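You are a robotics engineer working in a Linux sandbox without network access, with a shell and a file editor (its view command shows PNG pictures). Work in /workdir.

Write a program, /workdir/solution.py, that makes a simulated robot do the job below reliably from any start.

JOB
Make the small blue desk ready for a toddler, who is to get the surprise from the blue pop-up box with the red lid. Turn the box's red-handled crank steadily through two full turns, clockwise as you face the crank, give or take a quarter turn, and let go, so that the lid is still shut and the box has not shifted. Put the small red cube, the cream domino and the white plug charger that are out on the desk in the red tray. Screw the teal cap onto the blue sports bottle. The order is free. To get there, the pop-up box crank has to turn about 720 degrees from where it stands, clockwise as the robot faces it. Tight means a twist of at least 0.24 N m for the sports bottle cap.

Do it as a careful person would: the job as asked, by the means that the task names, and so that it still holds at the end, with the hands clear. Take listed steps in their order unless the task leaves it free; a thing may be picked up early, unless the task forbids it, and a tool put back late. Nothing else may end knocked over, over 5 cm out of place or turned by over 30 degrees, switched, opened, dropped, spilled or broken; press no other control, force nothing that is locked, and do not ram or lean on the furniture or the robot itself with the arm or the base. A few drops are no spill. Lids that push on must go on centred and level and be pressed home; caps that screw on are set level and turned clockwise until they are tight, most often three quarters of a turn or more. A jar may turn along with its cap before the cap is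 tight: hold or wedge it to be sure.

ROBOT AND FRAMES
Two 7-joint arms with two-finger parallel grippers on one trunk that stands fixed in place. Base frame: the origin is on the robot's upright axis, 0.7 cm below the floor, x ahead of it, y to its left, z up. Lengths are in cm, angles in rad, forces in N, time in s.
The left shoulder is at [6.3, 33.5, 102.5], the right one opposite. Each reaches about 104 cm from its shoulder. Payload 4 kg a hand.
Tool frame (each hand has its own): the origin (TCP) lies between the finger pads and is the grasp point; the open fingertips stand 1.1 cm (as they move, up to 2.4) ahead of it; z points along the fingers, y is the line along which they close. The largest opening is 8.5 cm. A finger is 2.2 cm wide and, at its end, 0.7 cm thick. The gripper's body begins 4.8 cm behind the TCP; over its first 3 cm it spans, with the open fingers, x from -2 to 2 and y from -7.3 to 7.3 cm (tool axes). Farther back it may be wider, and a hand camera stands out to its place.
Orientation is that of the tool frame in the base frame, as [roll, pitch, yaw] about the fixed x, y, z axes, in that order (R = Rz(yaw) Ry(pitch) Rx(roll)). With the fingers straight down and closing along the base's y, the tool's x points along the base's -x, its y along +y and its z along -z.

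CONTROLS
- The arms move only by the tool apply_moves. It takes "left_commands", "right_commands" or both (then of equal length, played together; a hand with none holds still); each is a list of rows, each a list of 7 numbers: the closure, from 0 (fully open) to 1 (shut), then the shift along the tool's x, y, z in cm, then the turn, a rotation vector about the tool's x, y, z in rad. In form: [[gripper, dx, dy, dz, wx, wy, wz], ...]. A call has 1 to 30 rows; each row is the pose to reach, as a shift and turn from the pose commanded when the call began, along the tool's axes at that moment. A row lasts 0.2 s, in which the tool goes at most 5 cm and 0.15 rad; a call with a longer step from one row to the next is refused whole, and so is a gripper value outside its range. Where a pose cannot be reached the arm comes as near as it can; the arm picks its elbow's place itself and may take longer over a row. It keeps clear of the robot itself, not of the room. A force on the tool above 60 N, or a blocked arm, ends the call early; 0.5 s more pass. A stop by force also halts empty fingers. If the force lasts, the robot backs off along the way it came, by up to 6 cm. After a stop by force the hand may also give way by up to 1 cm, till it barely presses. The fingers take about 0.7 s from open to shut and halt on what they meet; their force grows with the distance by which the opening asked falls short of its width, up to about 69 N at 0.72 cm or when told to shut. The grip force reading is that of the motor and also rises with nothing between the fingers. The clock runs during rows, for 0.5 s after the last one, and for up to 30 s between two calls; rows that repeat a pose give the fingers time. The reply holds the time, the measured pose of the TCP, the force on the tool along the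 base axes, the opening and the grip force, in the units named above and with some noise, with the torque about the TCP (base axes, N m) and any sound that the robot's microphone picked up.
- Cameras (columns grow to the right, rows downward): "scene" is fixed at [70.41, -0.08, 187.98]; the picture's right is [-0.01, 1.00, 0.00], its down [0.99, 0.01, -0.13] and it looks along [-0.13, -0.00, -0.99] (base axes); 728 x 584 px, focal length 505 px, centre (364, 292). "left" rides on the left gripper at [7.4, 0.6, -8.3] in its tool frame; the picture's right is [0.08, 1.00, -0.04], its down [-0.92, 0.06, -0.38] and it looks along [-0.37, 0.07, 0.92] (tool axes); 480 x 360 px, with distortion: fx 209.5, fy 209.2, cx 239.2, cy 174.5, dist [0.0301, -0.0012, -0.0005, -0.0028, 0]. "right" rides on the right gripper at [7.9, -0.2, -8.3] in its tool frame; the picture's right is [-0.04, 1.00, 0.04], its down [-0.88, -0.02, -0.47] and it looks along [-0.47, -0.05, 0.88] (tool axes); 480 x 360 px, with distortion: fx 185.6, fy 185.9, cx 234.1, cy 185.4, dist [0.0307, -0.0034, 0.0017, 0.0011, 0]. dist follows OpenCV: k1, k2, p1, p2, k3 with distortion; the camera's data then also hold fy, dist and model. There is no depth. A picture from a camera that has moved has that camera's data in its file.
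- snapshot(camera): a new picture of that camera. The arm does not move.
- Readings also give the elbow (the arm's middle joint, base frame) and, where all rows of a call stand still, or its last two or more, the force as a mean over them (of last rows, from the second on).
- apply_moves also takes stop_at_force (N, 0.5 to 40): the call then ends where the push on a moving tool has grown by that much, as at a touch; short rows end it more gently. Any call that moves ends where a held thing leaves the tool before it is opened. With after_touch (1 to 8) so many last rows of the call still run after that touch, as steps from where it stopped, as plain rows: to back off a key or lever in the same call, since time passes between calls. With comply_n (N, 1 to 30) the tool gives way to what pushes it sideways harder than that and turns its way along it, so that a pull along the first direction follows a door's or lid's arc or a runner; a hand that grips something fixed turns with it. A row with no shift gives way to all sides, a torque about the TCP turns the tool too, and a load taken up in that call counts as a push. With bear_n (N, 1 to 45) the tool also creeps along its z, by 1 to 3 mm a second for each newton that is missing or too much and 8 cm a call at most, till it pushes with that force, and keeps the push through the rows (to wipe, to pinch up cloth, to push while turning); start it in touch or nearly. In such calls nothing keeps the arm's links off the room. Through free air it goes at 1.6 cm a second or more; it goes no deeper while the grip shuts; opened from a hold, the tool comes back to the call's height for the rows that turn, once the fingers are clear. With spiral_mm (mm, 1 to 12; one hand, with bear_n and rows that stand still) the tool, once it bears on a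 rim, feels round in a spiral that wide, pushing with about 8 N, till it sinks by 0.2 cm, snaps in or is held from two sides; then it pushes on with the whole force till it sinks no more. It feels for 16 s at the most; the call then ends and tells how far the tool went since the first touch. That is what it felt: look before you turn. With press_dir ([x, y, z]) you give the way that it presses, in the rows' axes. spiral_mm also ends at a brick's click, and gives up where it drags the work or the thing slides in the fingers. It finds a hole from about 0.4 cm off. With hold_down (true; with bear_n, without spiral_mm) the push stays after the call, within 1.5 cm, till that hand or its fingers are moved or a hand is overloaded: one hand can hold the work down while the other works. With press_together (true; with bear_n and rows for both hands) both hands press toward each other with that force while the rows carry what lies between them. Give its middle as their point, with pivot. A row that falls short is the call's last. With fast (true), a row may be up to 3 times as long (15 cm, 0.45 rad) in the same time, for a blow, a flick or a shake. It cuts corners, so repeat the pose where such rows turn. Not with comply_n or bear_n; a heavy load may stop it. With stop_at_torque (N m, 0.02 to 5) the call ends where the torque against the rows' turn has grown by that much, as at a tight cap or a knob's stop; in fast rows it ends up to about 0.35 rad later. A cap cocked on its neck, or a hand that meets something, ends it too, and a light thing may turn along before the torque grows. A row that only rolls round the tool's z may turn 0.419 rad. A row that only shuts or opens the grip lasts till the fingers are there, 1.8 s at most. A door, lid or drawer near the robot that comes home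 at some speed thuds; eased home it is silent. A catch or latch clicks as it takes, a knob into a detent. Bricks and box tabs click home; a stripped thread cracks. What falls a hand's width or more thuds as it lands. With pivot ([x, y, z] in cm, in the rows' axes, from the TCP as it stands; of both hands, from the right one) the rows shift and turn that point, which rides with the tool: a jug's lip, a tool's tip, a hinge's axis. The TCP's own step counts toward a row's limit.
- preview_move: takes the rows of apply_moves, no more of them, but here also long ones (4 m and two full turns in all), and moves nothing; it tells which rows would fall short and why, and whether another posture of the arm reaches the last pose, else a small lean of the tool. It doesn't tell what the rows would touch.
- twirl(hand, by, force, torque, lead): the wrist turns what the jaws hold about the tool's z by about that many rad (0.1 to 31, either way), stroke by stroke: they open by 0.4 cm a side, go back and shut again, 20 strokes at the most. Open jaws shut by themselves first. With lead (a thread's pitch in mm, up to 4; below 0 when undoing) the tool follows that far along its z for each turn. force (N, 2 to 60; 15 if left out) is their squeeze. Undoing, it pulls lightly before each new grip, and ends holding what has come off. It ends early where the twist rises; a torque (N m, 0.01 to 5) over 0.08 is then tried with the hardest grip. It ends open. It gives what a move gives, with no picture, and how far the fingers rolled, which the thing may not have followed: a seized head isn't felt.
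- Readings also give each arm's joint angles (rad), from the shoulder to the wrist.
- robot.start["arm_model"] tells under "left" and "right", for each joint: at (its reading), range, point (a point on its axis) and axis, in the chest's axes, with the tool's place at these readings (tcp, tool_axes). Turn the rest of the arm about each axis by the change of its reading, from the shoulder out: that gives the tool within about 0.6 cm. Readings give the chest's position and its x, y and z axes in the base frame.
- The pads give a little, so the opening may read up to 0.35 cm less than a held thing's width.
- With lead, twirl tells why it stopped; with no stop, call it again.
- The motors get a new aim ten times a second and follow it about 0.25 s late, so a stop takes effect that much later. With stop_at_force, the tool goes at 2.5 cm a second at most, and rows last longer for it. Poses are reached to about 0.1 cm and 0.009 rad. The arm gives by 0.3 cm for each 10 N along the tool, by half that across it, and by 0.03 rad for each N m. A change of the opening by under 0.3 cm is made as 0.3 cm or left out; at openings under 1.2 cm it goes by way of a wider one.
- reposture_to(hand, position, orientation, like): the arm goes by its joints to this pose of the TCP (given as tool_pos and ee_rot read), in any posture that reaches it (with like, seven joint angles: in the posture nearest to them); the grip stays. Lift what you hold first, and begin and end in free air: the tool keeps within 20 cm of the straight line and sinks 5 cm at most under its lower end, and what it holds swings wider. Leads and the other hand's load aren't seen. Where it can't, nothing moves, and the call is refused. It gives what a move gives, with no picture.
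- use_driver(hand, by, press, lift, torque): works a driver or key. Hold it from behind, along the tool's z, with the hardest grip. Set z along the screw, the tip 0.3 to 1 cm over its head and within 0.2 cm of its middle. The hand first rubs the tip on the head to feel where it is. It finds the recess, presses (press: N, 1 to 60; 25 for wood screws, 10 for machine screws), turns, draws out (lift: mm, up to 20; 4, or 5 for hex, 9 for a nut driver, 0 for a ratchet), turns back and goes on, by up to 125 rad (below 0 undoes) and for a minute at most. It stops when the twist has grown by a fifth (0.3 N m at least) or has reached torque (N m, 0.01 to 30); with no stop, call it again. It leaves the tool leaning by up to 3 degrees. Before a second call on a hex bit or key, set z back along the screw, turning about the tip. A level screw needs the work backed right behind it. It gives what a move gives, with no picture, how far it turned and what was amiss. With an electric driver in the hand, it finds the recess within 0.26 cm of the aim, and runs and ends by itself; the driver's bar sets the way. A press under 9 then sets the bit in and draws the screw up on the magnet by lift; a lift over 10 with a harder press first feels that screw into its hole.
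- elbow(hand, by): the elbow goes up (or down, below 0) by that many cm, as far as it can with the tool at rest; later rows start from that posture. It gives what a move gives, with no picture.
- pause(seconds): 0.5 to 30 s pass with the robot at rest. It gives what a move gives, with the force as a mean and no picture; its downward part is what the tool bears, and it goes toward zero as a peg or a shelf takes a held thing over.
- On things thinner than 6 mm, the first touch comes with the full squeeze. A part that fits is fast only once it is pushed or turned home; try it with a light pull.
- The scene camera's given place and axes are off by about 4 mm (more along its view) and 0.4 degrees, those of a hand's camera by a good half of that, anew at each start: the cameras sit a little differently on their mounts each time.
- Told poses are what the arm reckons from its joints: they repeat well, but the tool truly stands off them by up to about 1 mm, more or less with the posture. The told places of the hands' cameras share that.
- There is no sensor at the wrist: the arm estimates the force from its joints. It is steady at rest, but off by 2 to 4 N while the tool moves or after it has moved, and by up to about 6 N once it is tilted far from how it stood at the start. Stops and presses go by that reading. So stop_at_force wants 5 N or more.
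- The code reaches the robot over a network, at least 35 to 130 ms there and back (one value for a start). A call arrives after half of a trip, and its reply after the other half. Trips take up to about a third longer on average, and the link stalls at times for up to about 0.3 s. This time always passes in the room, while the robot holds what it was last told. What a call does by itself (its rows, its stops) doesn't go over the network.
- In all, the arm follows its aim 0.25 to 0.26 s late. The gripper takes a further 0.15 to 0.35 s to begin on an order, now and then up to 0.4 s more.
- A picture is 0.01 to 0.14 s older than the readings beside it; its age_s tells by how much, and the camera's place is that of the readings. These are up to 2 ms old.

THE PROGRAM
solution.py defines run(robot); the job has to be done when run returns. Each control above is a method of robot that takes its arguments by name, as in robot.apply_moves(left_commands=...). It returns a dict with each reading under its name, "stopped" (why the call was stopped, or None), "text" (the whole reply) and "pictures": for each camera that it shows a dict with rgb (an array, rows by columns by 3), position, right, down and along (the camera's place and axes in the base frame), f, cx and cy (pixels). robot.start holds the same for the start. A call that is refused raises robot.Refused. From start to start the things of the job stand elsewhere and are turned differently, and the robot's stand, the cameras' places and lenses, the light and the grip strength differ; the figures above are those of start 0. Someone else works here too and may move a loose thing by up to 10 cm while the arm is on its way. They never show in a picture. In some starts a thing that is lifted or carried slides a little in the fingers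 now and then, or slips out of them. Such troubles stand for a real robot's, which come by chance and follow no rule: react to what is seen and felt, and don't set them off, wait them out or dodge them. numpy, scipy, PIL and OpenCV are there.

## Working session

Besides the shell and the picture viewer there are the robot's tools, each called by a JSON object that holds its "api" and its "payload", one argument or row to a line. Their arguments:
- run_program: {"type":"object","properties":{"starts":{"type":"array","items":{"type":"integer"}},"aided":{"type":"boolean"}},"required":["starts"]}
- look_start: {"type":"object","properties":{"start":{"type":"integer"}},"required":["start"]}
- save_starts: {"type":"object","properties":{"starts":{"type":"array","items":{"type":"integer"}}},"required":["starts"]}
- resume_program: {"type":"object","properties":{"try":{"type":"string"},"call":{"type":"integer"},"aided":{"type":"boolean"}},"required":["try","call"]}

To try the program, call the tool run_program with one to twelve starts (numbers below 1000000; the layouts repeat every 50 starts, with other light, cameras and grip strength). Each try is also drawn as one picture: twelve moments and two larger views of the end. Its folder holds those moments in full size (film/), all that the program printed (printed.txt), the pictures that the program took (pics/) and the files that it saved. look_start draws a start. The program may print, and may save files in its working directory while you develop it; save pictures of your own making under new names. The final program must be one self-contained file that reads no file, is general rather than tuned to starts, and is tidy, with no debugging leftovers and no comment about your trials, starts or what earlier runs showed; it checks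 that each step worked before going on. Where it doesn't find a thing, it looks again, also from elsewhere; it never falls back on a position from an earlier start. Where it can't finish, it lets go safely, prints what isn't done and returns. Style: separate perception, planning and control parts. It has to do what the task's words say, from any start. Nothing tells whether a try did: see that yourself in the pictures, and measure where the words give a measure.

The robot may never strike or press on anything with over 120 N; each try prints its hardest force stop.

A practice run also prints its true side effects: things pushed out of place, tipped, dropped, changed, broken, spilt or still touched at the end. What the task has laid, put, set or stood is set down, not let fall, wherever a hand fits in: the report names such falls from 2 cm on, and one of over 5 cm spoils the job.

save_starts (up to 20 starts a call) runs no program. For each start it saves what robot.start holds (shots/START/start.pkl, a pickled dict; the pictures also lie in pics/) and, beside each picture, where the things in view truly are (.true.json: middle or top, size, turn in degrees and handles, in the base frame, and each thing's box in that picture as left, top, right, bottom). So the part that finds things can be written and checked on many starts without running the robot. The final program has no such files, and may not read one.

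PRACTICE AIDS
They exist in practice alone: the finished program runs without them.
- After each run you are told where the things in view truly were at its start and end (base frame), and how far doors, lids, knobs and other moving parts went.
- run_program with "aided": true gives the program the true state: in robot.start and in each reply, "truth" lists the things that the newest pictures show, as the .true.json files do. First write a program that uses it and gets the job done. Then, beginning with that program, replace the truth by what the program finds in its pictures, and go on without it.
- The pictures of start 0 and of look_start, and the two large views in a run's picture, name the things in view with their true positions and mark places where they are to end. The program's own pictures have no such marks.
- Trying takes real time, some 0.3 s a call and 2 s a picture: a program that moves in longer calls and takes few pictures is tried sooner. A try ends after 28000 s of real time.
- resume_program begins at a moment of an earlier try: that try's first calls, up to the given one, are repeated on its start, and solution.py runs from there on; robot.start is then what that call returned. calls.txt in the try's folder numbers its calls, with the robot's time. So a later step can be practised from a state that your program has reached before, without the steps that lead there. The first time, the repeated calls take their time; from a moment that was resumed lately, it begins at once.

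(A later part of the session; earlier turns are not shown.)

```bash
cd /workdir && sed -n 370,723p src/c_planning.py
```

```text
    for u, v in product(np.linspace(-0.35, 0.2, 6), np.linspace(-0.4, 0.4, 13)):
        foot = world.desk.to_base((u * depth, v * width, height))
        gap = min(each.distance(foot + UP) for each in obstacles)
        if gap > 6 and apart(foot, item.body.foot) > 6:
            cost = max(apart(foot, shoulder(side)) for side in SIDES) / 5 - min(gap, 10) / 2
            options += [(cost, Solid(foot, item.whole.size, turn * np.pi / 4)) for turn in range(8)]
    return by_cost(options)


def release_opening(width):
    return width + 0.8


def set_down_poses(world, item, grasp, spots, count):
    """Up to count clear poses that set the gripped item on one of the spots, with their costs."""
    obstacles = world.obstacles(item.name)
    hand = hand_balls(release_opening(grasp.width))
    options = []
    for cost, spot in spots:
        if len(options) >= count and cost > options[count - 1][0]:
            break
        pose = moved_with(grasp.pose, item.whole, spot)
        effort = max(strain(grasp.side, pose), strain(grasp.side, pose.raised(5)))
        if np.isfinite(effort):
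            gap = clearance(grasp.side, [pose.raised(z) for z in (0, 2.5, 5)], hand, obstacles)
            if gap > 0.15:
                options.append((cost + effort + 2.5 * max(0, 0.9 - gap), (pose, spot)))
                options.sort(key=lambda each: each[0])
    return options[:count]


def carry_height(world, item, grasp, goal):
    """How high over the desk the gripped item has to go on its way to goal; infinite if there is no way."""
    hand = loaded_hand(grasp.width, grasp.pose, item.whole)
    ways = routes(grasp.side, grasp.pose.raised(CARRY_HEIGHT), goal.raised(CARRY_HEIGHT), hand,
                  world.obstacles(item.name) + [world.desk], world.desk, is_low=True)
    return next((max(pose.p[2] for pose in way) - grasp.pose.p[2] for way in ways), np.inf)


def useful_grasps(world, item, grasps, spots):
    """Those grasps of the item after which it can be carried to one of the spots, best first."""
    options = []
    for cost, grasp in grasps[:60]:
        if len(options) < 8:
            options += [(cost + more, (grasp, pose))
                        for more, (pose, _) in set_down_poses(world, item.turned(grasp.skew), grasp, spots, 1)]
    carried = ((cost + 0.1 * carry_height(world, item.turned(grasp.skew), grasp, pose), grasp)
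               for cost, (grasp, pose) in by_cost(options))
    return cheapest_first(islice((each for each in carried if np.isfinite(each[0])), 3))


# --- The cap and the bottle --------------------------------------------------

def side_grip(centre, azimuth, tilt=SIDE_GRIP_TILT):
    return Pose(centre, hand_axes(azimuth, tilt))


def backed_off(pose, by):
    """The pose drawn back on the level, against the way that the fingers point."""
    return pose.shifted(-by * heading(pose.azimuth))


def cap_grasps(world, side):
    """Grasps of the cap's wall that keep the fingers off its spout, with their costs."""
    cap, hand = world.cap, hand_balls(FULL_OPENING)
    obstacles = world.obstacles("cap", "bottle")
    options = []
    for swing, tilt in product(np.arange(-100, 101, 10) * DEG, CAP_GRIP_TILTS):
        azimuth = outward(side, cap.foot) + swing
        height = 0.35 + tip_lead(cap.width) * np.cos(tilt) + FINGER_HALF_WIDTH * np.sin(tilt)
        pose = backed_off(side_grip(cap.foot + UP * height, azimuth, tilt), 0.3)
        above = backed_off(pose, 3.5).raised(6.5)
        effort = max(strain(side, pose), strain(side, above))
        if not np.isfinite(effort):
            continue
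        way = [above] + interpolate([above, pose], 1.5, 1.0)
        gap = clearance(side, way, hand, obstacles)
        spout_gap = min(clearance(side, way, hand, [cap.spout]),
                        clearance(side, [pose], hand_balls(cap.width), [cap.spout]))
        if gap > 0.5 and spout_gap > 0:
            cost = effort + max(0, 2 - gap) + 3 * max(0, 0.9 - spout_gap) + 2 * abs(tilt - 52 * DEG)
            options.append((cost, Grasp(side, pose, above, FULL_OPENING, cap.width)))
    return by_cost(options)


def neck_views(over):
    """Two poses from which the hand sees the neck past the cap that it holds over it."""
    across, back = 4 * over.axes[:, 1], 6 + 9 * over.tilt
    return [backed_off(over, back).shifted(side * across).raised(0.5) for side in (-1, 1)]


def capping_poses(side, grip, cap, bottle, obstacles):
    """Poses, with their costs, that hold the cap as gripped 1 cm over the mouth with room for a first turn."""
    options = []
    for swing in np.arange(-30, 71, 10) * DEG:
        turn = outward(side, bottle.mouth) + swing - grip.azimuth
        over = grip.swung(cap.foot, turn).shifted(bottle.mouth + UP - cap.foot)
        way = neck_views(over) + [over, over.raised(-3), over.raised(-3).swung(bottle.mouth, -FIRST_TURN)]
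        effort = max(strain(side, pose) for pose in way)
        if np.isfinite(effort):
            gap = clearance(side, way, hand_balls(FULL_OPENING), obstacles)
            if gap > 0.8:
                options.append((effort + max(0, 2.5 - gap) + 0.2 * abs(swing - FIRST_TURN), over))
    return by_cost(options)


def helix(pose, radius, depth):
    """Poses that circle about pose while they sink by depth, a fifth of a cm a lap."""
    return [pose.shifted(radius * heading(2 * np.pi * sunk / 0.2) - UP * sunk)
            for sunk in np.arange(0, depth, 0.2 / 8)] + [pose.raised(-depth)]


def stroke_azimuths(side, centre, obstacles):
    """The longest clockwise run of azimuths at which a side grip of centre is possible."""
    best, run = [], []
    for swing in np.arange(70, -51, -10) * DEG:
        azimuth = outward(side, centre) + swing
        way_in = [backed_off(side_grip(centre, azimuth), by) for by in (0, 8)]
        if (max(strain(side, pose) for pose in way_in) < 1.5
                and clearance(side, way_in, hand_balls(FULL_OPENING), obstacles) > 1.2):
            run = run + [azimuth]
            best = max(best, run, key=len)
        else:
            run = []
    return best


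def bottle_holds(world, side, bottle):
    """Poses at which side holds the bottle, each with the other hand's strokes and a cost."""
    obstacles = world.obstacles("cap", "bottle")
    hand, seated = hand_balls(FULL_OPENING), world.cap.seated_on(bottle)
    options = []
    for swing, tilt, share in product(np.array([0, -12, 12, -24]) * DEG,
                                      (76 * DEG, 86 * DEG), (0.5, 0.6, 0.72)):
        centre = bottle.foot + UP * share * bottle.height
        pose = side_grip(centre, outward(side, centre) + swing * SIDES[side], tilt)
        way = [backed_off(pose, by) for by in (0, 3, 6, 9)]
        effort = max(strain(side, way[0]), strain(side, way[-1]))
        if effort > 1.3:
            continue
        gap = clearance(side, way, hand, obstacles + [world.desk])
        if gap < 1.5:
            continue
        strokes = stroke_azimuths(other_side(side), seated.wall.middle,
                                  obstacles + [arm_balls(side, [pose], hand)])
        if len(strokes) >= 3:
            cost = effort + 0.5 * max(0, 3 - gap) + 0.4 * max(0, 5 - len(strokes))
            spare = max(0, len(strokes) - 5) // 2
            options.append((cost, (pose, strokes[spare:spare + 5])))
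    return by_cost(options)


def bottle_tracks(world, goal=None):
    """Clear tracks over the desk from the bottle's place to goal, or to all free places, with their lengths."""
    radius = Bottle.BOOT_WIDTH * world.bottle.height / 2
    obstacles = world.obstacles("bottle", "cap") if world.is_capped else world.obstacles("bottle")

    def gaps(points):
        return np.min([each.distance(points + UP * 0.5) for each in obstacles], axis=0) - radius

    grid = level_grid(world.desk.grown(-radius - 1.5), world.level, 3.5).reshape(-1, 3)
    ends = [world.bottle.foot] if goal is None else [world.bottle.foot, at_height(goal, world.level)]
    places = np.vstack(ends + [grid[gaps(grid) > 2]])
    lengths = cdist(places, places)
    first, second = np.nonzero(np.triu(lengths < 25))
    along = gaps(np.linspace(places[first], places[second], 14))
    is_clear = along.min(axis=0) > np.minimum(1.5, np.minimum(along[0], along[-1]) - 0.1)
    legs = np.zeros_like(lengths)
    legs[first, second] = is_clear * (lengths[first, second] + 2)
    totals, before = dijkstra(legs, directed=False, indices=0, return_predecessors=True)
    options = []
    for index in range(len(places)) if goal is None else [1]:
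        track = [index]
        while before[track[0]] >= 0:
            track.insert(0, before[track[0]])
        options.append((totals[index], places[track]))
    return by_cost(options)


def bottle_carries(world, track):
    """Hands with the side grips that take the bottle by its top along a track, best first."""
    obstacles, hand = world.obstacles("bottle", "cap"), hand_balls(FULL_OPENING)
    top = world.cap.wall.middle if world.is_capped else world.bottle.mouth - UP
    options = []
    for side, swing in product(SIDES, np.arange(-30, 31, 10) * DEG):
        poses = [side_grip(at_height(place, top[2]), outward(side, top) + swing) for place in track]
        way = [backed_off(poses[0], 9), *poses, backed_off(poses[-1], 9)]
        effort = max(strain(side, pose) for pose in way)
        if np.isfinite(effort) and clearance(side, interpolate(way, 3.0, 1.0), hand, obstacles) > 1.5:
            options.append((effort + 0.3 * abs(swing), (side, poses)))
    return cheapest_first(options)


class CappingPlan(NamedTuple):
    """Side takes the cap with grasp, brings it over the mouth and turns it; the other hand holds the bottle.

    The bottle is held first, unless the hand that holds it would be in the way of fetching the cap.
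    """
    side: str
    place: np.ndarray
    hold: Pose
    strokes: list
    grasp: Optional[Grasp] = None
    over: Optional[Pose] = None
    is_cap_first: bool = False


def has_cap_route(world, plan):
    """Whether the gripped cap can be brought to the bottle past the arm that holds it."""
    hand = loaded_hand(plan.grasp.width, plan.grasp.pose, world.cap.solids()[0])
    obstacles = world.obstacles("cap") + [world.desk]
    if not plan.is_cap_first:
        obstacles.append(arm_balls(other_side(plan.side), [plan.hold], hand_balls(FULL_OPENING)))
    start, goal = plan.grasp.pose.raised(CAP_LIFT), neck_views(plan.over)[0]
    return any(routes(plan.side, start, goal, hand, obstacles, world.desk, is_low=True))


def capping_plans(world, side, grasps):
    """Ways, with their costs, in which side caps the bottle where it stands; grasps is None for a cap that is set."""
    place, holds = world.bottle.foot, bottle_holds(world, other_side(side), world.bottle)[:4]
    if grasps is None or not holds:
        return [(cost, CappingPlan(side, place, *hold)) for cost, hold in holds]
    hand, obstacles, options = hand_balls(FULL_OPENING), world.obstacles("cap", "bottle"), []

    def is_clear(grasp, others):
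        return clearance(side, [grasp.pose, grasp.above], hand, others) > 1.5

    grasps = [each for each in grasps if world.is_capped or is_clear(each[1], world.bottle.solids())]
    for (cost, (hold, strokes)), tilt in product(holds, CAP_GRIP_TILTS):
        way_in = [backed_off(hold, by) for by in (0, 3, 6, 9)]
        holder = arm_balls(other_side(side), way_in[::3], hand)
        passes_cap = world.is_capped or clearance(other_side(side), way_in, hand, world.cap.solids()) > 1.5
        alike = [each for each in grasps if np.isclose(each[1].pose.tilt, tilt)]
        beside = list(islice((each for each in alike if passes_cap and is_clear(each[1], [holder])), 1))
        for more, grasp in beside if beside or world.is_capped else alike[:1]:
            for last, over in capping_poses(side, grasp.pose, world.cap, world.bottle, obstacles + [holder])[:1]:
                plan = CappingPlan(side, place, hold, strokes, grasp, over, is_cap_first=not beside)
                options.append((cost + more + last + 4 * plan.is_cap_first, plan))
    return list(islice((each for each in by_cost(options)[:6] if has_cap_route(world, each[1])), 2))


def plan_capping(world, is_engaged):
    """Plans for capping the bottle, best first; a bottle on which the cap lies loose stays where it is."""
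    grasps = {side: None if is_engaged else cap_grasps(world, side) for side in SIDES}
    least = {side: 0 if is_engaged else min((cost for cost, _ in grasps[side]), default=np.inf) for side in SIDES}
    tracks = bottle_tracks(world)[:1 if world.is_capped and not is_engaged else None]
    options, best = [], np.inf
    for (length, track), side in product(tracks, SIDES):
        cost = 2 + length / 12 if length else 0
        if cost + least[side] + 1.2 < best and len(options) < 12:
            moved = replace(world)
            moved.stand_bottle(world.bottle.standing_at(track[-1]))
            plans = [(cost + more, plan) for more, plan in capping_plans(moved, side, grasps[side])]
            if plans and (not length or bottle_carries(world, track)):
                options += plans
                best = min(total for total, _ in options)
    return cheapest_first(options)


# --- The crank ---------------------------------------------------------------

class Cranking(NamedTuple):
    """Shut fingertips that push the handle round from behind.

    The handle doesn't spin on its arm, so a grip on it would drag the box along.
    The fingers keep their attitude: slant is their angle to the shaft, and roll
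    turns the plane of that slant about the shaft, away from upright.
    """
    side: str
    slant: float
    roll: float
    RUN_UP, PACE = 30 * DEG, 9 * DEG

    def pose(self, box, angle):
        """Where the hand is when its fingertips have pushed the crank to angle."""
        shaft = heading(box.yaw)
        rolled = turn_about(shaft, self.roll)
        up = rolled @ UP
        right = np.cross(shaft, up)
        sin, cos = np.sin(self.slant), np.cos(self.slant)
        length = box.HANDLE_LENGTH * box.edge
        overlap = 0.75 * length
        # Seen along the shaft, the part of the fingers beside the handle is a rectangle.
        low = -tip_lead(0) * sin - FINGER_HALF_WIDTH * cos
        high = -tip_lead(0) * sin + FINGER_HALF_WIDTH * cos + overlap * sin / cos
        half = FINGER_THICKNESS
        corners = np.array([(half, low), (-half, low), (-half, high), (half, high), (half, low)])
        # In each quarter turn the handle rolls round one corner and slides along the next side.
        own = (angle - self.roll) % (2 * np.pi)
        quarter = min(int(own / (np.pi / 2)), 3)
        share = own / (np.pi / 2) - quarter
        normal = (quarter + min(1, 2 * share)) * np.pi / 2
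        touch = corners[quarter] + max(0, 2 * share - 1) * (corners[quarter + 1] - corners[quarter])
        across = (box.THROW * box.edge * np.array([np.sin(own), np.cos(own)]) - touch
                  - box.HANDLE_RADIUS * box.edge * np.array([np.cos(normal), -np.sin(normal)]))
        depth = overlap - length / 2 - tip_lead(0) * cos - FINGER_HALF_WIDTH * sin
        return Pose(box.hub + shaft * depth + right * across[0] + up * across[1],
                    rolled @ hand_axes(box.yaw, np.pi / 2 - self.slant))

    def run(self, start, goal):
        """The angles for the rows of one call; short of the goal it ends where the fingers don't hide the handle."""
        angles = start + self.PACE * np.arange(1, 31)
        if angles[-1] >= goal:
            return np.append(angles[angles < goal], goal)
        return angles[:np.flatnonzero(np.sin(angles - self.roll) < 0)[-1] + 1]

    def lap(self, box):
        return [self.pose(box, box.crank - self.RUN_UP + angle) for angle in np.linspace(0, 2 * np.pi, 9)]

    def entry(self, box):
        """The pose in front of the crank from which the fingers go in behind the handle."""
        return self.pose(box, box.crank - self.RUN_UP).shifted(-4.5 * heading(box.yaw))

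    def lookout(self, box):
        """The pose in front of the crank from which the hand sees the handle wherever it stands."""
        return self.entry(replace(box, crank=self.roll + 110 * DEG)).shifted(-3.5 * heading(box.yaw))


def lid_press(box, azimuth, tilt, back):
    """The pose at which shut fingertips just touch the lid."""
    axes = hand_axes(azimuth, tilt)
    tip = box.lid_top + heading(box.yaw) * back + UP * FINGER_HALF_WIDTH * np.sin(tilt)
    return Pose(tip - axes[:, 2] * tip_lead(0), axes)


def plan_cranking(world):
    """Ways to crank with one hand, each with the other's (azimuth, tilt, back) on the lid."""
    box, shut = world.box, hand_balls(0)
    obstacles = world.obstacles("box")
    options = []
    for side, slant, roll in product(SIDES, (30 * DEG, 38 * DEG), np.arange(-50, 51, 25) * DEG):
        cranking = Cranking(side, slant, roll)
        way = [cranking.lookout(box), cranking.entry(box)] + cranking.lap(box)
        effort = max(strain(side, pose) for pose in way)
        if not np.isfinite(effort):
            continue
        gap = clearance(side, way, shut, obstacles + [box.body, box.latch])
        if gap < 0.8 or clearance(side, way, shut, [world.desk]) < 0.4:
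            continue
        swept, holder, presses = arm_balls(side, way, shut), other_side(side), []
        for swing, tilt, back in product(np.arange(-60, 61, 30) * DEG, np.arange(0, 46, 15) * DEG, (0, 2.5)):
            press = (outward(holder, box.lid_top) + swing, tilt, back)
            poses = [lid_press(box, *press).raised(z) for z in (0, 5)]
            more = max(strain(holder, pose) for pose in poses)
            if np.isfinite(more):
                room = clearance(holder, poses, shut, obstacles + [swept])
                if room > 1.5:
                    presses.append((more + tilt + 0.1 * back + 0.4 * max(0, 6 - room), press))
        for more, press in sorted(presses)[:2]:
            cost = effort + more + 2 * slant + 0.5 * abs(roll) + max(0, 1.5 - gap)
            options.append((cost, (cranking, press)))
    return cheapest_first(options)
```

```bash
cd /workdir && cat src/a_geometry.py
```

```text
"""Make the small blue desk ready for a toddler.

The cube, the domino and the charger go into the tray, the cap is screwed onto
the bottle, and the crank of the pop-up box is turned twice.

The file has five parts: geometry, perception, planning, control and the job.
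Lengths are in cm and angles in rad, in the robot's base frame.
"""
from contextlib import ExitStack, contextmanager, suppress
from dataclasses import dataclass, field, replace
from functools import cached_property, lru_cache
from itertools import islice, product
from typing import NamedTuple, Optional

import cv2
import numpy as np
from scipy import ndimage
from scipy.sparse.csgraph import dijkstra
from scipy.spatial.distance import cdist
from scipy.spatial.transform import Rotation

# =============================================================================
# Geometry: poses, solids and the things on the desk
# =============================================================================

DEG = np.pi / 180
UP = np.array([0.0, 0.0, 1.0])


def heading(angle):
    return np.array([np.cos(angle), np.sin(angle), 0.0])


def bearing(vector):
    return float(np.arctan2(vector[1], vector[0]))


def wrap(angle):
    return (angle + np.pi) % (2 * np.pi) - np.pi


def turn_about(axis, angle):
    return Rotation.from_rotvec(np.asarray(axis, float) * angle).as_matrix()


def yaw_matrix(angle):
    c, s = np.cos(angle), np.sin(angle)
    return np.array([[c, -s, 0.0], [s, c, 0.0], [0.0, 0.0, 1.0]])


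def apart(a, b):
    """Distance between two points as seen from above."""
    return float(np.hypot(a[0] - b[0], a[1] - b[1]))


def at_height(point, z):
    return np.array([point[0], point[1], z], float)


def circle(centre, radius, first=(1, 0, 0), second=(0, 1, 0), count=40):
    angles = np.linspace(0, 2 * np.pi, count, endpoint=False)[:, None]
    return centre + radius * (np.cos(angles) * first + np.sin(angles) * second)


class Pose(NamedTuple):
    """The place of a TCP and the tool's axes as columns."""
    p: np.ndarray
    axes: np.ndarray

    def shifted(self, by):
        return Pose(self.p + by, self.axes)

    def raised(self, by):
        return self.shifted(UP * by)

    def swung(self, centre, angle):
        """This pose, turned about the upright line through centre."""
        turn = yaw_matrix(angle)
        return Pose(centre + turn @ (self.p - centre), turn @ self.axes)

    def to_base(self, points):
        return points @ self.axes.T + self.p

    def to_tool(self, points):
        return (points - self.p) @ self.axes

    def turn_to(self, other):
        return Rotation.from_matrix(self.axes.T @ other.axes).as_rotvec()

    @property
    def azimuth(self):
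        return wrap(bearing(self.axes[:, 1]) + np.pi / 2)

    @property
    def tilt(self):
        return float(np.arccos(np.clip(-self.axes[2, 2], -1, 1)))


def hand_axes(azimuth, tilt, lean=0.0):
    """Fingers tilted from straight down toward azimuth, the camera on that side."""
    return (yaw_matrix(azimuth) @ turn_about((1, 0, 0), lean)
            @ turn_about((0, 1, 0), -tilt) @ np.diag([1.0, -1.0, -1.0]))


def interpolate(poses, step, turn):
    """The way along poses in bounded steps, without its first pose."""
    way = []
    for a, b in zip(poses, poses[1:]):
        shift, spin = b.p - a.p, a.turn_to(b)
        count = int(np.ceil(max(np.linalg.norm(shift) / step, np.linalg.norm(spin) / turn, 1)))
        shares = np.arange(1, count + 1)[:, None] / count
        turns = Rotation.from_rotvec(shares * spin).as_matrix()
        way += [Pose(a.p + share * shift, a.axes @ t) for share, t in zip(shares, turns)]
    return way


class Balls(NamedTuple):
    """A body as a set of spheres."""
    centres: np.ndarray
    radii: np.ndarray

    def distance(self, points):
        return (cdist(points, self.centres) - self.radii).min(axis=1)

    def joined(self, other):
        return Balls(np.vstack([self.centres, other.centres]), np.r_[self.radii, other.radii])


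BOX_CORNERS = np.array(list(product((-0.5, 0.5), (-0.5, 0.5), (0.0, 1.0))))


@dataclass(eq=False)
class Solid:
    """An upright block or cylinder; foot is the middle of its underside."""
    foot: np.ndarray
    size: tuple
    yaw: float = 0.0
    is_round: bool = False

    @property
    def top(self):
        return self.foot + UP * self.size[2]

    @property
    def middle(self):
        return self.foot + UP * self.size[2] / 2

    def to_base(self, points):
        return np.asarray(points, float) @ yaw_matrix(self.yaw).T + self.foot

    def to_own(self, points):
        return (points - self.foot) @ yaw_matrix(self.yaw)

    def corners(self):
        if self.is_round:
            return np.vstack([circle(end, self.size[0] / 2) for end in (self.foot, self.top)])
        return self.to_base(BOX_CORNERS * self.size)

    def rounded_corners(self, radius):
        """The corners of a block whose edges are rounded."""
        bulges = np.array([way / np.linalg.norm(way) for way in product((0, 1), repeat=3) if any(way)])
        signs = np.array(list(product((-1, 1), repeat=3)))[:, None]
        own = signs * (np.array(self.size) / 2 + radius * (bulges - 1))
        return self.to_base(own.reshape(-1, 3) + UP * self.size[2] / 2)

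    def grown(self, by):
        return Solid(self.foot - UP * by, tuple(np.add(self.size, 2 * by)), self.yaw, self.is_round)

    def flat_distance(self, points):
        """Signed distance to the outline as seen from above."""
        own = self.to_own(points)[..., :2]
        if self.is_round:
            return np.linalg.norm(own, axis=-1) - self.size[0] / 2
        out = np.abs(own) - np.array(self.size[:2]) / 2
        return np.linalg.norm(np.maximum(out, 0), axis=-1) + np.minimum(out.max(axis=-1), 0)

    def distance(self, points):
        side = self.flat_distance(points)
        high = np.abs(points[..., 2] - self.middle[2]) - self.size[2] / 2
        outside = np.hypot(np.maximum(side, 0), np.maximum(high, 0))
        return outside + np.minimum(np.maximum(side, high), 0)

    def hides(self, points, eye):
        """Which of the points lie behind this solid as seen from eye."""
        block = replace(self, yaw=bearing(eye - self.foot)) if self.is_round else self
        start = block.to_own(points) - UP * self.size[2] / 2
        way = block.to_own(eye) - UP * self.size[2] / 2 - start + 1e-9
        a, b = ((side * np.array(self.size) - start) / way for side in (-0.5, 0.5))
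        enter, leave = np.minimum(a, b).max(axis=-1), np.maximum(a, b).min(axis=-1)
        return np.maximum(enter, 0) < np.minimum(leave, 1)

    def skin(self):
        """Points spread over the surface."""
        if self.is_round:
            return self.corners()[::2]
        steps = np.linspace(-0.5, 0.5, 5)
        return self.to_base(np.array(list(product(steps, steps, (0.0, 1.0)))) * self.size)


@dataclass(eq=False)
class Item:
    """A small thing for the tray; a plug's pins stand out along its body's x."""
    name: str
    body: Solid
    pins: float = 0.0

    @property
    def whole(self):
        length, width, height = self.body.size
        return Solid(self.body.to_base((self.pins / 2, 0, 0)),
                     (length + self.pins, width, height), self.body.yaw)

    def aligned_with(self, other):
        """The same item, with its yaw counted as near to the other's as its shape allows."""
        folds = 1 if self.pins else 4 if self.name == "cube" else 2
        between = self.body.yaw - other.body.yaw
        return self.turned(wrap(folds * between) / folds - between)

    def turned(self, angle):
        return replace(self, body=replace(self.body, yaw=self.body.yaw + angle))

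    def lying_as(self, whole):
        return replace(self, body=Solid(whole.to_base((-self.pins / 2, 0, 0)), self.body.size, whole.yaw))


@dataclass(eq=False)
class Tray:
    outer: Solid
    WALL = 0.45
    FLOOR = 0.4

    @property
    def inner(self):
        length, width, height = self.outer.size
        return Solid(self.outer.foot + UP * self.FLOOR,
                     (length - 2 * self.WALL, width - 2 * self.WALL, height - self.FLOOR),
                     self.outer.yaw)

    def solids(self):
        length, width, height = self.outer.size
        walls = []
        for side in (-0.5, 0.5):
            walls += [((side * (length - self.WALL), 0, 0), (self.WALL, width, height)),
                      ((0, side * (width - self.WALL), 0), (length, self.WALL, height))]
        return [Solid(self.outer.to_base(at), size, self.outer.yaw) for at, size in walls]

    def holds(self, item):
        return self.inner.flat_distance(item.body.foot) < -0.5


@dataclass(eq=False)
class PopUpBox:
    """A cubic toy whose x runs along the crank's shaft, away from the crank.

    Its parts are given as shares of its edge. The crank's angle counts
    clockwise from upright, as one faces the crank.
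    """
    lid_top: np.ndarray
    edge: float
    yaw: float
    crank: float = 0.0
    HEIGHT, LID_WIDTH, LID_THICKNESS = 1.04, 1.03, 0.03
    SHAFT_HEIGHT, THROW = 0.54, 0.27
    HANDLE_OUT, HANDLE_LENGTH, HANDLE_RADIUS = 0.25, 0.23, 0.06

    @property
    def body(self):
        width, height = self.LID_WIDTH * self.edge, self.HEIGHT * self.edge
        return Solid(self.lid_top - UP * height, (width, width, height), self.yaw)

    def part(self, foot, size):
        return Solid(self.body.to_base(np.multiply(foot, self.edge)),
                     tuple(np.multiply(size, self.edge)), self.yaw)

    @property
    def lid(self):
        return self.part((0, 0, self.HEIGHT - self.LID_THICKNESS),
                         (self.LID_WIDTH, self.LID_WIDTH, self.LID_THICKNESS))

    @property
    def latch(self):
        return self.part((0, 0.57, 0.99), (0.23, 0.14, 0.06))

    @property
    def hub(self):
        """The middle of the circle on which the handle's middle runs."""
        return self.part((-0.5 - self.HANDLE_OUT, 0, self.SHAFT_HEIGHT), (0, 0, 0)).foot

    @property
    def handle(self):
        return self.hub + turn_about(heading(self.yaw), self.crank) @ UP * self.THROW * self.edge

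    def handle_corners(self):
        half = heading(self.yaw) * self.HANDLE_LENGTH * self.edge / 2
        return np.vstack([circle(self.handle + end, self.HANDLE_RADIUS * self.edge,
                                 heading(self.yaw + np.pi / 2), UP, 20) for end in (half, -half)])

    def solids(self):
        size = tuple(np.multiply((0.38, 0.13, 0.13), self.edge))
        foot = self.handle + (heading(self.yaw) * 0.07 - UP * 0.065) * self.edge
        return [self.body, self.latch, Solid(foot, size, self.yaw)]


@dataclass(eq=False)
class Bottle:
    """An upright bottle; its parts are given as shares of its height."""
    mouth: np.ndarray
    height: float
    NECK_WIDTH, BODY_WIDTH, BOOT_WIDTH = 0.208, 0.28, 0.31
    BOOT_TOP, BODY_TOP, NECK_FOOT = 0.32, 0.84, 0.9

    @property
    def foot(self):
        return self.mouth - UP * self.height

    def part(self, width, low, high):
        return Solid(self.foot + UP * low * self.height,
                     tuple(np.multiply((width, width, high - low), self.height)), is_round=True)

    @property
    def neck(self):
        return self.part(self.NECK_WIDTH, self.NECK_FOOT, 1.0)

    @property
    def body(self):
        return self.part(self.BODY_WIDTH, self.BOOT_TOP, self.BODY_TOP)

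    def solids(self):
        return [self.part(self.BOOT_WIDTH, 0.0, self.BOOT_TOP),
                self.part(self.BODY_WIDTH, self.BOOT_TOP, self.NECK_FOOT), self.neck]

    def standing_at(self, place):
        return Bottle(at_height(place, self.mouth[2]), self.height)


@dataclass(eq=False)
class Cap:
    """A round cap whose spout points along its x; parts as shares of its width."""
    foot: np.ndarray
    width: float
    yaw: float
    WALL_HEIGHT, FULL_HEIGHT, SPOUT_REACH, SPOUT_WIDTH = 0.42, 0.815, 0.59, 0.25
    SEAT_DEPTH = 0.245
    WIDTH_PER_BOTTLE = 0.2555

    @property
    def wall(self):
        return Solid(self.foot, tuple(np.multiply((1, 1, self.WALL_HEIGHT), self.width)),
                     self.yaw, True)

    @property
    def spout(self):
        length = self.SPOUT_REACH + 0.2
        foot = np.multiply((self.SPOUT_REACH - length / 2, 0, self.WALL_HEIGHT), self.width)
        size = np.multiply((length, self.SPOUT_WIDTH, self.FULL_HEIGHT - self.WALL_HEIGHT), self.width)
        return Solid(self.wall.to_base(foot), tuple(size), self.yaw)

    def spout_corners(self):
        """The spout is a bar that slants up from the middle of the cap."""
        side_view = ((-0.17, 0.56), (-0.12, 0.43), (0.05, 0.43), (self.SPOUT_REACH, 0.63), (0.52, self.FULL_HEIGHT))
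        own = [(x, y * self.SPOUT_WIDTH, z) for x, z in side_view for y in (-0.5, 0.5)]
        return self.wall.to_base(np.multiply(own, self.width))

    def solids(self):
        """The room that the cap takes whichever way its spout points."""
        size = np.multiply((2 * self.SPOUT_REACH, 2 * self.SPOUT_REACH, self.FULL_HEIGHT), self.width)
        return [Solid(self.foot, tuple(size), is_round=True)]

    @classmethod
    def fitting(cls, bottle):
        return cls(bottle.mouth, cls.WIDTH_PER_BOTTLE * bottle.height, 0.0).seated_on(bottle)

    def seated_on(self, bottle):
        return replace(self, foot=bottle.mouth - UP * self.SEAT_DEPTH * self.width)


@dataclass(eq=False)
class World:
    """What is known of the desk; a thing that wasn't found is None or left out."""
    desk: Solid
    box: PopUpBox
    tray: Optional[Tray] = None
    bottle: Optional[Bottle] = None
    cap: Optional[Cap] = None
    items: dict = field(default_factory=dict)
    clutter: list = field(default_factory=list)

    @property
    def level(self):
        return self.desk.top[2]

    @property
    def is_capped(self):
        return self.cap is not None and self.cap.foot[2] > self.level + 10

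    def raise_level(self, by):
        """Correct the desk's height, and with it that of the small things on it."""
        self.desk = replace(self.desk, size=tuple(self.desk.size + UP * by))
        for solid in [item.body for item in self.items.values()] + [self.tray.outer]:
            solid.foot = solid.foot + UP * by
        if self.bottle is not None:
            self.bottle.height -= by

    def stand_bottle(self, bottle):
        self.bottle = bottle
        if self.is_capped:
            self.cap = self.cap.seated_on(bottle)

    def outline(self):
        """Points round the edge of the desk's top."""
        return Solid(self.desk.top, (*self.desk.size[:2], 0), self.desk.yaw).skin()

    def room(self):
        """The wall behind the desk and the screen that hangs out from it."""
        depth, width, height = self.desk.size
        wall = self.desk.to_base((depth / 2 + 12, 0, 0))
        screen = self.desk.to_base((0.42 * depth + 10, 0, height + 0.93 * depth))
        return [Solid(foot, (20, 3 * width, 200), self.desk.yaw) for foot in (wall, screen)]

    def obstacles(self, *but):
        """Everything on and over the desk except the things named; the box gets a wider berth."""
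        solids = self.room() + self.clutter
        for name in ("box", "tray", "bottle", "cap"):
            thing = getattr(self, name)
            if thing is not None and name not in but:
                solids += [each.grown(0.6 * (name == "box")) for each in thing.solids()]
        return solids + [item.whole for name, item in self.items.items() if name not in but]
```

```bash
cd /workdir && sed -n 1,330p src/b_perception.py
```

```text
# =============================================================================
# Perception: finding the things in the pictures
# =============================================================================

CELL = 0.25
ITEM_NAMES = ("domino", "charger", "cube")
# Sizes of the small things as shares of the pop-up box's edge: first guesses for the fits.
ITEM_SHAPES = {"charger": (0.33, 0.27, 0.18), "domino": (0.36, 0.18, 0.06), "cube": (0.227, 0.227, 0.227)}
ITEM_COLOURS = {"charger": "white", "domino": "white", "cube": "red"}
PIN_LENGTH = 0.14
DESK_SHAPE = (0.665, 1.053, 1.0)


class View:
    """A picture with its camera; robot_parts are the Balls that may block its sight."""

    def __init__(self, picture, robot_parts=None):
        self.eye = np.asarray(picture["position"], float)
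        self.axes = np.array([picture["right"], picture["down"], picture["along"]], float)
        self.focal = np.array([picture["f"], picture.get("fy", picture["f"])])
        self.centre = np.array([picture["cx"], picture["cy"]]) - 0.5
        self.lens = np.asarray(picture.get("dist", np.zeros(5)), float)
        self.on_hand = "dist" in picture
        self.rgb = cv2.GaussianBlur(np.asarray(picture["rgb"], np.float32), (0, 0), 0.7)
        self.desk_outline = None
        self.clear = np.ones(self.rgb.shape[:2], np.uint8)
        self._masks, self._shades = {}, {}
        if robot_parts is not None:
            self._blank_out(robot_parts)

    def _blank_out(self, balls):
        for centre, radius in zip(*balls):
            ray = centre - self.eye
            if ray @ self.axes[2] > radius + 1:
                first = np.cross(ray, self.axes[0])
                second = np.cross(ray, first)
                rim = circle(centre, radius + 0.15, first / np.linalg.norm(first),
                             second / np.linalg.norm(second), 10)
                self.paint(self.clear, rim, 0)

    def project(self, points):
        local = (points - self.eye) @ self.axes.T
        depth = np.maximum(local[..., 2], 0.5)
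        x, y = local[..., 0] / depth, local[..., 1] / depth
        k1, k2, p1, p2, k3 = self.lens
        r2 = np.minimum(x * x + y * y, 3.0)
        radial = 1 + r2 * (k1 + r2 * (k2 + r2 * k3))
        u, v = np.clip(x, -2, 2), np.clip(y, -2, 2)
        bent = np.stack([x * radial + 2 * p1 * u * v + p2 * (r2 + 2 * u * u),
                         y * radial + 2 * p2 * u * v + p1 * (r2 + 2 * v * v)], axis=-1)
        return bent * self.focal + self.centre

    def on_level(self, pixel, z):
        """The point at height z that a pixel near the picture's middle shows."""
        ray = np.append((pixel - self.centre) / self.focal, 1) @ self.axes
        return self.eye + ray * (z - self.eye[2]) / ray[2]

    def paint(self, image, points, value=1):
        """Fill the outline of a convex body."""
        hull = cv2.convexHull(np.round(self.project(points) * 8).astype(np.int32))
        return cv2.fillConvexPoly(image, hull, value, shift=3)

    def silhouette(self, points):
        return self.paint(np.zeros_like(self.clear), points).astype(bool)

    @staticmethod
    def sample(image, pixels):
        """Values between pixels; zero outside the picture."""
        return ndimage.map_coordinates(image, [pixels[..., 1], pixels[..., 0]], np.float32, order=1)

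    def sees(self, points, hiders=()):
        seen = self.sample(self.clear, self.project(points)) > 0.99
        for solid in hiders:
            seen &= ~solid.hides(points, self.eye)
        return seen

    def doubt(self, point):
        """By how many pixels the camera's mounting may shift the picture of a point."""
        place, angle = (0.04, 0.2 * DEG) if self.on_hand else (0.35, 0.35 * DEG)
        return self.focal[0] * np.hypot(place / np.linalg.norm(point - self.eye), angle)

    @cached_property
    def _desk_pixels(self):
        region = self.silhouette(self.desk_outline) & (self.clear > 0)
        return self.rgb[region] if region.sum() > 200 else self.rgb.reshape(-1, 3)

    def shade(self, colour):
        """A picture that is high on things of that colour and drops at their outline."""
        if colour not in self._shades:
            r, g, b = cv2.split(self.rgb)
            if colour == "red":
                shade = (r - g) / (r + g + b + 15)
            elif colour == "white":
                shade = np.sqrt(np.minimum(r, g) / 160)
            elif colour == "cyan":
                shade = (np.minimum(g, b + 15) - r) / 90
            else:
                pixels = self._desk_pixels
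                bluish = pixels[pixels[:, 2] >= np.minimum(pixels[:, 0] + 10, pixels[:, 2].max())]
                desk = np.median(bluish, axis=0)
                hue = (desk[1] - desk[0]) / max(desk[2] - desk[0], 1)
                shade = 4 * (np.minimum(g, b + 10) - r - hue * np.abs(b - r)) / (b + 15)
                shade = cv2.GaussianBlur(shade, (0, 0), 0.8)
            self._shades[colour] = shade
        return self._shades[colour]

    def mask(self, colour):
        """Where the picture has that colour, from 0 to 1."""
        if colour not in self._masks:
            r, g, b = cv2.split(self.rgb)
            if colour == "red":
                mask = r > 1.7 * np.maximum(g, b) + 10
            elif colour == "blue":
                mask = (b > 1.25 * r + 8) & (b > g) & (g > r + 3) & (g > 0.3 * b)
            elif colour == "cyan":
                mask = (np.minimum(g, b) > 1.25 * r + 25) & (g > 0.66 * b) & (g > 70)
            elif colour == "white":
                dark, bright = np.percentile(self._desk_pixels.min(axis=1), (50, 99.8))
                least = self.rgb.min(axis=2)
                mask = (least > dark + max(0.45 * (bright - dark), 40)) & (least > 0.55 * self.rgb.max(axis=2))
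            else:
                mask = np.clip(self.shade("teal"), 0, 1) * (b > 1.25 * r)
            self._masks[colour] = mask.astype(np.float32)
        return self._masks[colour]


def camera_offset(view, pose):
    """How far a hand's camera sits from its told place, in tool axes.

    It is read off the light sides of the two finger pads while the hand is wide open.
    """
    (inner, outer), root = (4.31, 4.85), -2.66
    edges = []
    for side in (-1, 1):
        edges += [(side * inner, z, side, 0) for z in np.linspace(root + 0.3, 0.5, 10)]
        edges += [(side * outer, z, -side, 0) for z in np.linspace(root + 0.3, -0.8, 10)]
        edges += [(side * y, root, 0, 1) for y in np.linspace(inner + 0.1, outer - 0.1, 10)]
    points = np.array([(1.1, y, z) for y, z, _, _ in edges])
    inward = 0.08 * np.array([(0, y, z) for _, _, y, z in edges])
    best = np.zeros(3)
    for step, count in ((0.1, 8), (0.02, 5)):
        offsets = best + step * np.array(list(product(range(-count, count + 1), repeat=3)))
        light, dark = (view.sample(view.shade("white"), view.project(pose.to_base(each - offsets[:, None])))
                       for each in (points + inward, points - inward))
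        best = offsets[(light - dark).sum(axis=1).argmax()]
    return best


# --- Tools: patches of colour on a level, and outline fitting -----------------

def level_grid(area, z, cell=CELL):
    """Points at height z that cover a solid's outline."""
    u, v = (np.arange(-side / 2, side / 2, cell) for side in area.size[:2])
    own = np.stack(np.meshgrid(u, v, [z - area.foot[2]], indexing="ij"), axis=-1)[:, :, 0]
    return area.to_base(own)


def coloured(views, colour, points, hiders=()):
    """Which points have that colour in every view that sees them, and how many views do."""
    agreed, count = np.ones(points.shape[:-1], bool), np.zeros(points.shape[:-1], int)
    for view in views:
        seen = view.sees(points, hiders)
        agreed &= ~seen | (view.sample(view.mask(colour), view.project(points)) > 0.3)
        count += seen
    return agreed & (count > 0), count


def patches(mask, grid, least_area):
    """Connected patches of a mask over a level grid as (area, flat Solid), largest first."""
    cell = np.linalg.norm(grid[0, 1] - grid[0, 0])
    mask = ndimage.binary_fill_holes(ndimage.binary_closing(mask, iterations=2))
    labels, count = ndimage.label(ndimage.binary_opening(mask))
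    found = []
    for label in range(1, count + 1):
        points = grid[labels == label]
        if len(points) * cell ** 2 >= least_area:
            centre, sides, angle = cv2.minAreaRect(points[:, :2].astype(np.float32))
            yaw = angle * DEG + (np.pi / 2 if sides[0] < sides[1] else 0)
            found.append((len(points) * cell ** 2,
                          Solid(at_height(centre, points[0, 2]), (max(sides), min(sides), 0), yaw)))
    return sorted(found, key=lambda each: -each[0])


class Edges(NamedTuple):
    """Places on a model's outline, each between two of its points, and the edge found there."""
    first: np.ndarray
    second: np.ndarray
    share: np.ndarray
    normal: np.ndarray
    found: np.ndarray
    strength: np.ndarray

    def misfit(self, pixels):
        at = pixels[self.first] + self.share * (pixels[self.second] - pixels[self.first])
        return ((at - self.found) * self.normal).sum(axis=1)


def find_edges(view, shade, points, pixels, reach, hiders, others):
    """Search across the outline of a convex body for where the shade drops."""
    hull = cv2.convexHull(pixels.astype(np.float32), returnPoints=False).ravel()
    sides = pixels[np.roll(hull, -1)] - pixels[hull]
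    lengths = np.linalg.norm(sides, axis=1) + 1e-9
    ends = np.cumsum(lengths)
    along = np.arange(0.5, ends[-1], max(1.5, ends[-1] / 240))
    side = np.searchsorted(ends, along)
    first, second = hull[side], np.roll(hull, -1)[side]
    share = (1 - (ends[side] - along) / lengths[side])[:, None]
    normal = sides[side][:, ::-1] * (1, -1) / lengths[side][:, None]
    at = pixels[first] + share * sides[side]
    usable = view.sees(points[first] + share * (points[second] - points[first]), hiders)
    for other in others:
        usable &= np.array([cv2.pointPolygonTest(other, tuple(p), True) < -1.5 for p in at.tolist()], bool)
    steps = np.arange(-reach - 2.5, reach + 2.6, 0.25)
    lines = at[:, None] + steps[:, None] * normal[:, None]
    drop = -ndimage.gaussian_filter1d(view.sample(shade, lines), 2.5, axis=1, order=1, mode="nearest") * 4
    drop *= ndimage.minimum_filter1d(view.sample(view.clear, lines), 17, axis=1) > 0.99
    peaks = (drop == ndimage.maximum_filter1d(drop, 5, axis=1)) & (np.abs(steps) <= reach)
    best = np.argmax(drop * peaks * (1 - 0.5 * (steps / reach) ** 2), axis=1)
    rows = np.arange(len(best))
    edges = Edges(first, second, share, normal, lines[rows, best], (drop * peaks)[rows, best])
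    return Edges(*(each[usable] for each in edges))


def fit_outline(views, colour, model, guess, spread, reach, hiders=()):
    """Fit a model of convex parts to the outlines that the views show.

    model maps the parameters to one array of points for each part; spread tells
    how far each may lie from its guess; reach is the first search width in cm.
    Each view may shift as far as its mounting is in doubt. Returns the
    parameters, the share of the visible outline that lies on an edge, and the shifts.
    """
    guess, count = np.asarray(guess, float), len(guess)
    middle = model(guess)[0].mean(axis=0)
    scale = np.r_[spread, np.repeat([view.doubt(middle) for view in views], 2)]
    unknown, support = np.zeros(len(scale)), 0.0

    def outlines(values):
        parts = model(guess + (values * scale)[:count])
        shifts = (values * scale)[count:].reshape(-1, 2)
        return [(view, points, view.project(points) + shift)
                for view, shift in zip(views, shifts) for points in parts]

    for shrink in (1, 1, 0.5, 0.25, 0, 0):
        shown, edges, slack = outlines(unknown), [], []
        for view, points, pixels in shown:
            width = max(2.5, shrink * reach * view.focal[0] / np.linalg.norm(middle - view.eye))
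            others = [cv2.convexHull(each.astype(np.float32)) for owner, _, each in shown
                      if owner is view and each is not pixels]
            edges.append(find_edges(view, view.shade(colour), points, pixels, width, hiders, others))
            slack.append(np.full(len(edges[-1].first), 0.3 * width))
        strength, slack = np.concatenate([each.strength for each in edges]), np.concatenate(slack)
        if (strength > 0.03).sum() < 8:
            return guess, 0.0, np.zeros((len(views), 2))

        def misfit(values):
            return np.concatenate([each.misfit(pixels) for each, (_, _, pixels) in zip(edges, outlines(values))])

        error = misfit(unknown)
        slope = np.stack([(misfit(unknown + 0.01 * unit) - error) / 0.01 for unit in np.eye(len(scale))], axis=1)
        step = np.zeros(len(scale))
        for _ in range(5):
            weight = 0.5 * np.clip(strength / 0.1 - 0.2, 0, 1) / (1 + ((error + slope @ step) / slack) ** 2)
            step = -np.linalg.solve(slope.T * weight @ slope + np.eye(len(scale)), slope.T * weight @ error + unknown)
        unknown = unknown + step
        support = np.mean((np.abs(error + slope @ step) < 1.5) & (strength > 0.04))
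    return guess + (unknown * scale)[:count], float(support), (unknown * scale)[count:].reshape(-1, 2)


# --- The pop-up box and the desk ---------------------------------------------

def rough_desk_middle(scene):
    """About where the desk stands, from the blue in the scene picture."""
    blue = ndimage.binary_opening(scene.mask("blue") > 0, iterations=3)
    if not blue.any():
        return scene.on_level(scene.centre, 72.0)
    return scene.on_level(np.argwhere(blue).mean(axis=0)[::-1], 72.0)


def fit_box(views, box, spread, reach):
    """The box with its lid and handle fitted to the views, the fit's support and the views' shifts."""
    def make(v):
        return PopUpBox(v[:3], *v[3:])

    values, support, shifts = fit_outline(
        views, "red", lambda v: [make(v).lid.corners(), make(v).handle_corners()],
        [*box.lid_top, box.edge, box.yaw, box.crank], spread, reach)
    return make(values), support, shifts


def find_crank(views, box):
    """The crank's angle, or None if its handle isn't to be seen."""
    angles, scores = np.arange(-180, 180, 4) * DEG, []
    for angle in angles:
        turned = replace(box, crank=angle)
        points = np.vstack([turned.handle + (turned.handle_corners() - turned.handle) * k for k in (0.4, 0.9)])
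        scores.append(np.mean([view.sees(points, [box.body.grown(0.3)])
                               * (view.sample(view.mask("red"), view.project(points)) - 0.4)
                               * np.clip(view.sample(view.shade("red"), view.project(points)), 0.25, 0.5)
                               for view in views]))
    return angles[np.argmax(scores)] if max(scores) > 0.03 else None


def wide_red_patches(views):
    """The widest red patches on which the views agree, each at the height where it is widest."""
    area = Solid(np.array([65.0, rough_desk_middle(views[0])[1], 0.0]), (70, 100, 0))
    grid = np.array([level_grid(area, z, 0.6) for z in np.arange(68.0, 104.0, 0.75)])
    red, count = coloured(views, "red", grid)
    room = np.array([ndimage.distance_transform_edt(ndimage.binary_fill_holes(level), 0.6)
                     for level in red & (count > 1)])
    room = ndimage.uniform_filter(room, 3)
    while room.max() > 2:
        middle = grid[np.unravel_index(room.argmax(), room.shape)]
        near = level_grid(Solid(middle, (22, 22, 0)), middle[2])
        yield patches(coloured(views, "red", near)[0], near, 1)[0][1]
        room[np.linalg.norm((grid - middle)[..., :2], axis=-1) < 10] = 0


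def find_box(views):
    """The box, known by its square red lid and its handle; it also brings the views into line."""
    fits = []
    for lid in islice(wide_red_patches(views), 3):
        box = PopUpBox(lid.foot, max(lid.size[1] / PopUpBox.LID_WIDTH, 11.5), wrap(4 * lid.yaw) / 4)
        box = fit_box(views, box, (1, 1, 1.5, 0.7, 0.1, 0.01), 1.5)[0]
        box.crank = find_crank(views, box)
        if box.crank is not None:
            fits.append(fit_box(views, box, (1, 1, 1.5, 0.7, 0.1, 0.2), 0.6))
    box, support, shifts = max(fits, key=lambda each: each[1], default=(None, 0, ()))
    if support < 0.55:
        return None
    for view, shift in zip(views, shifts):
```

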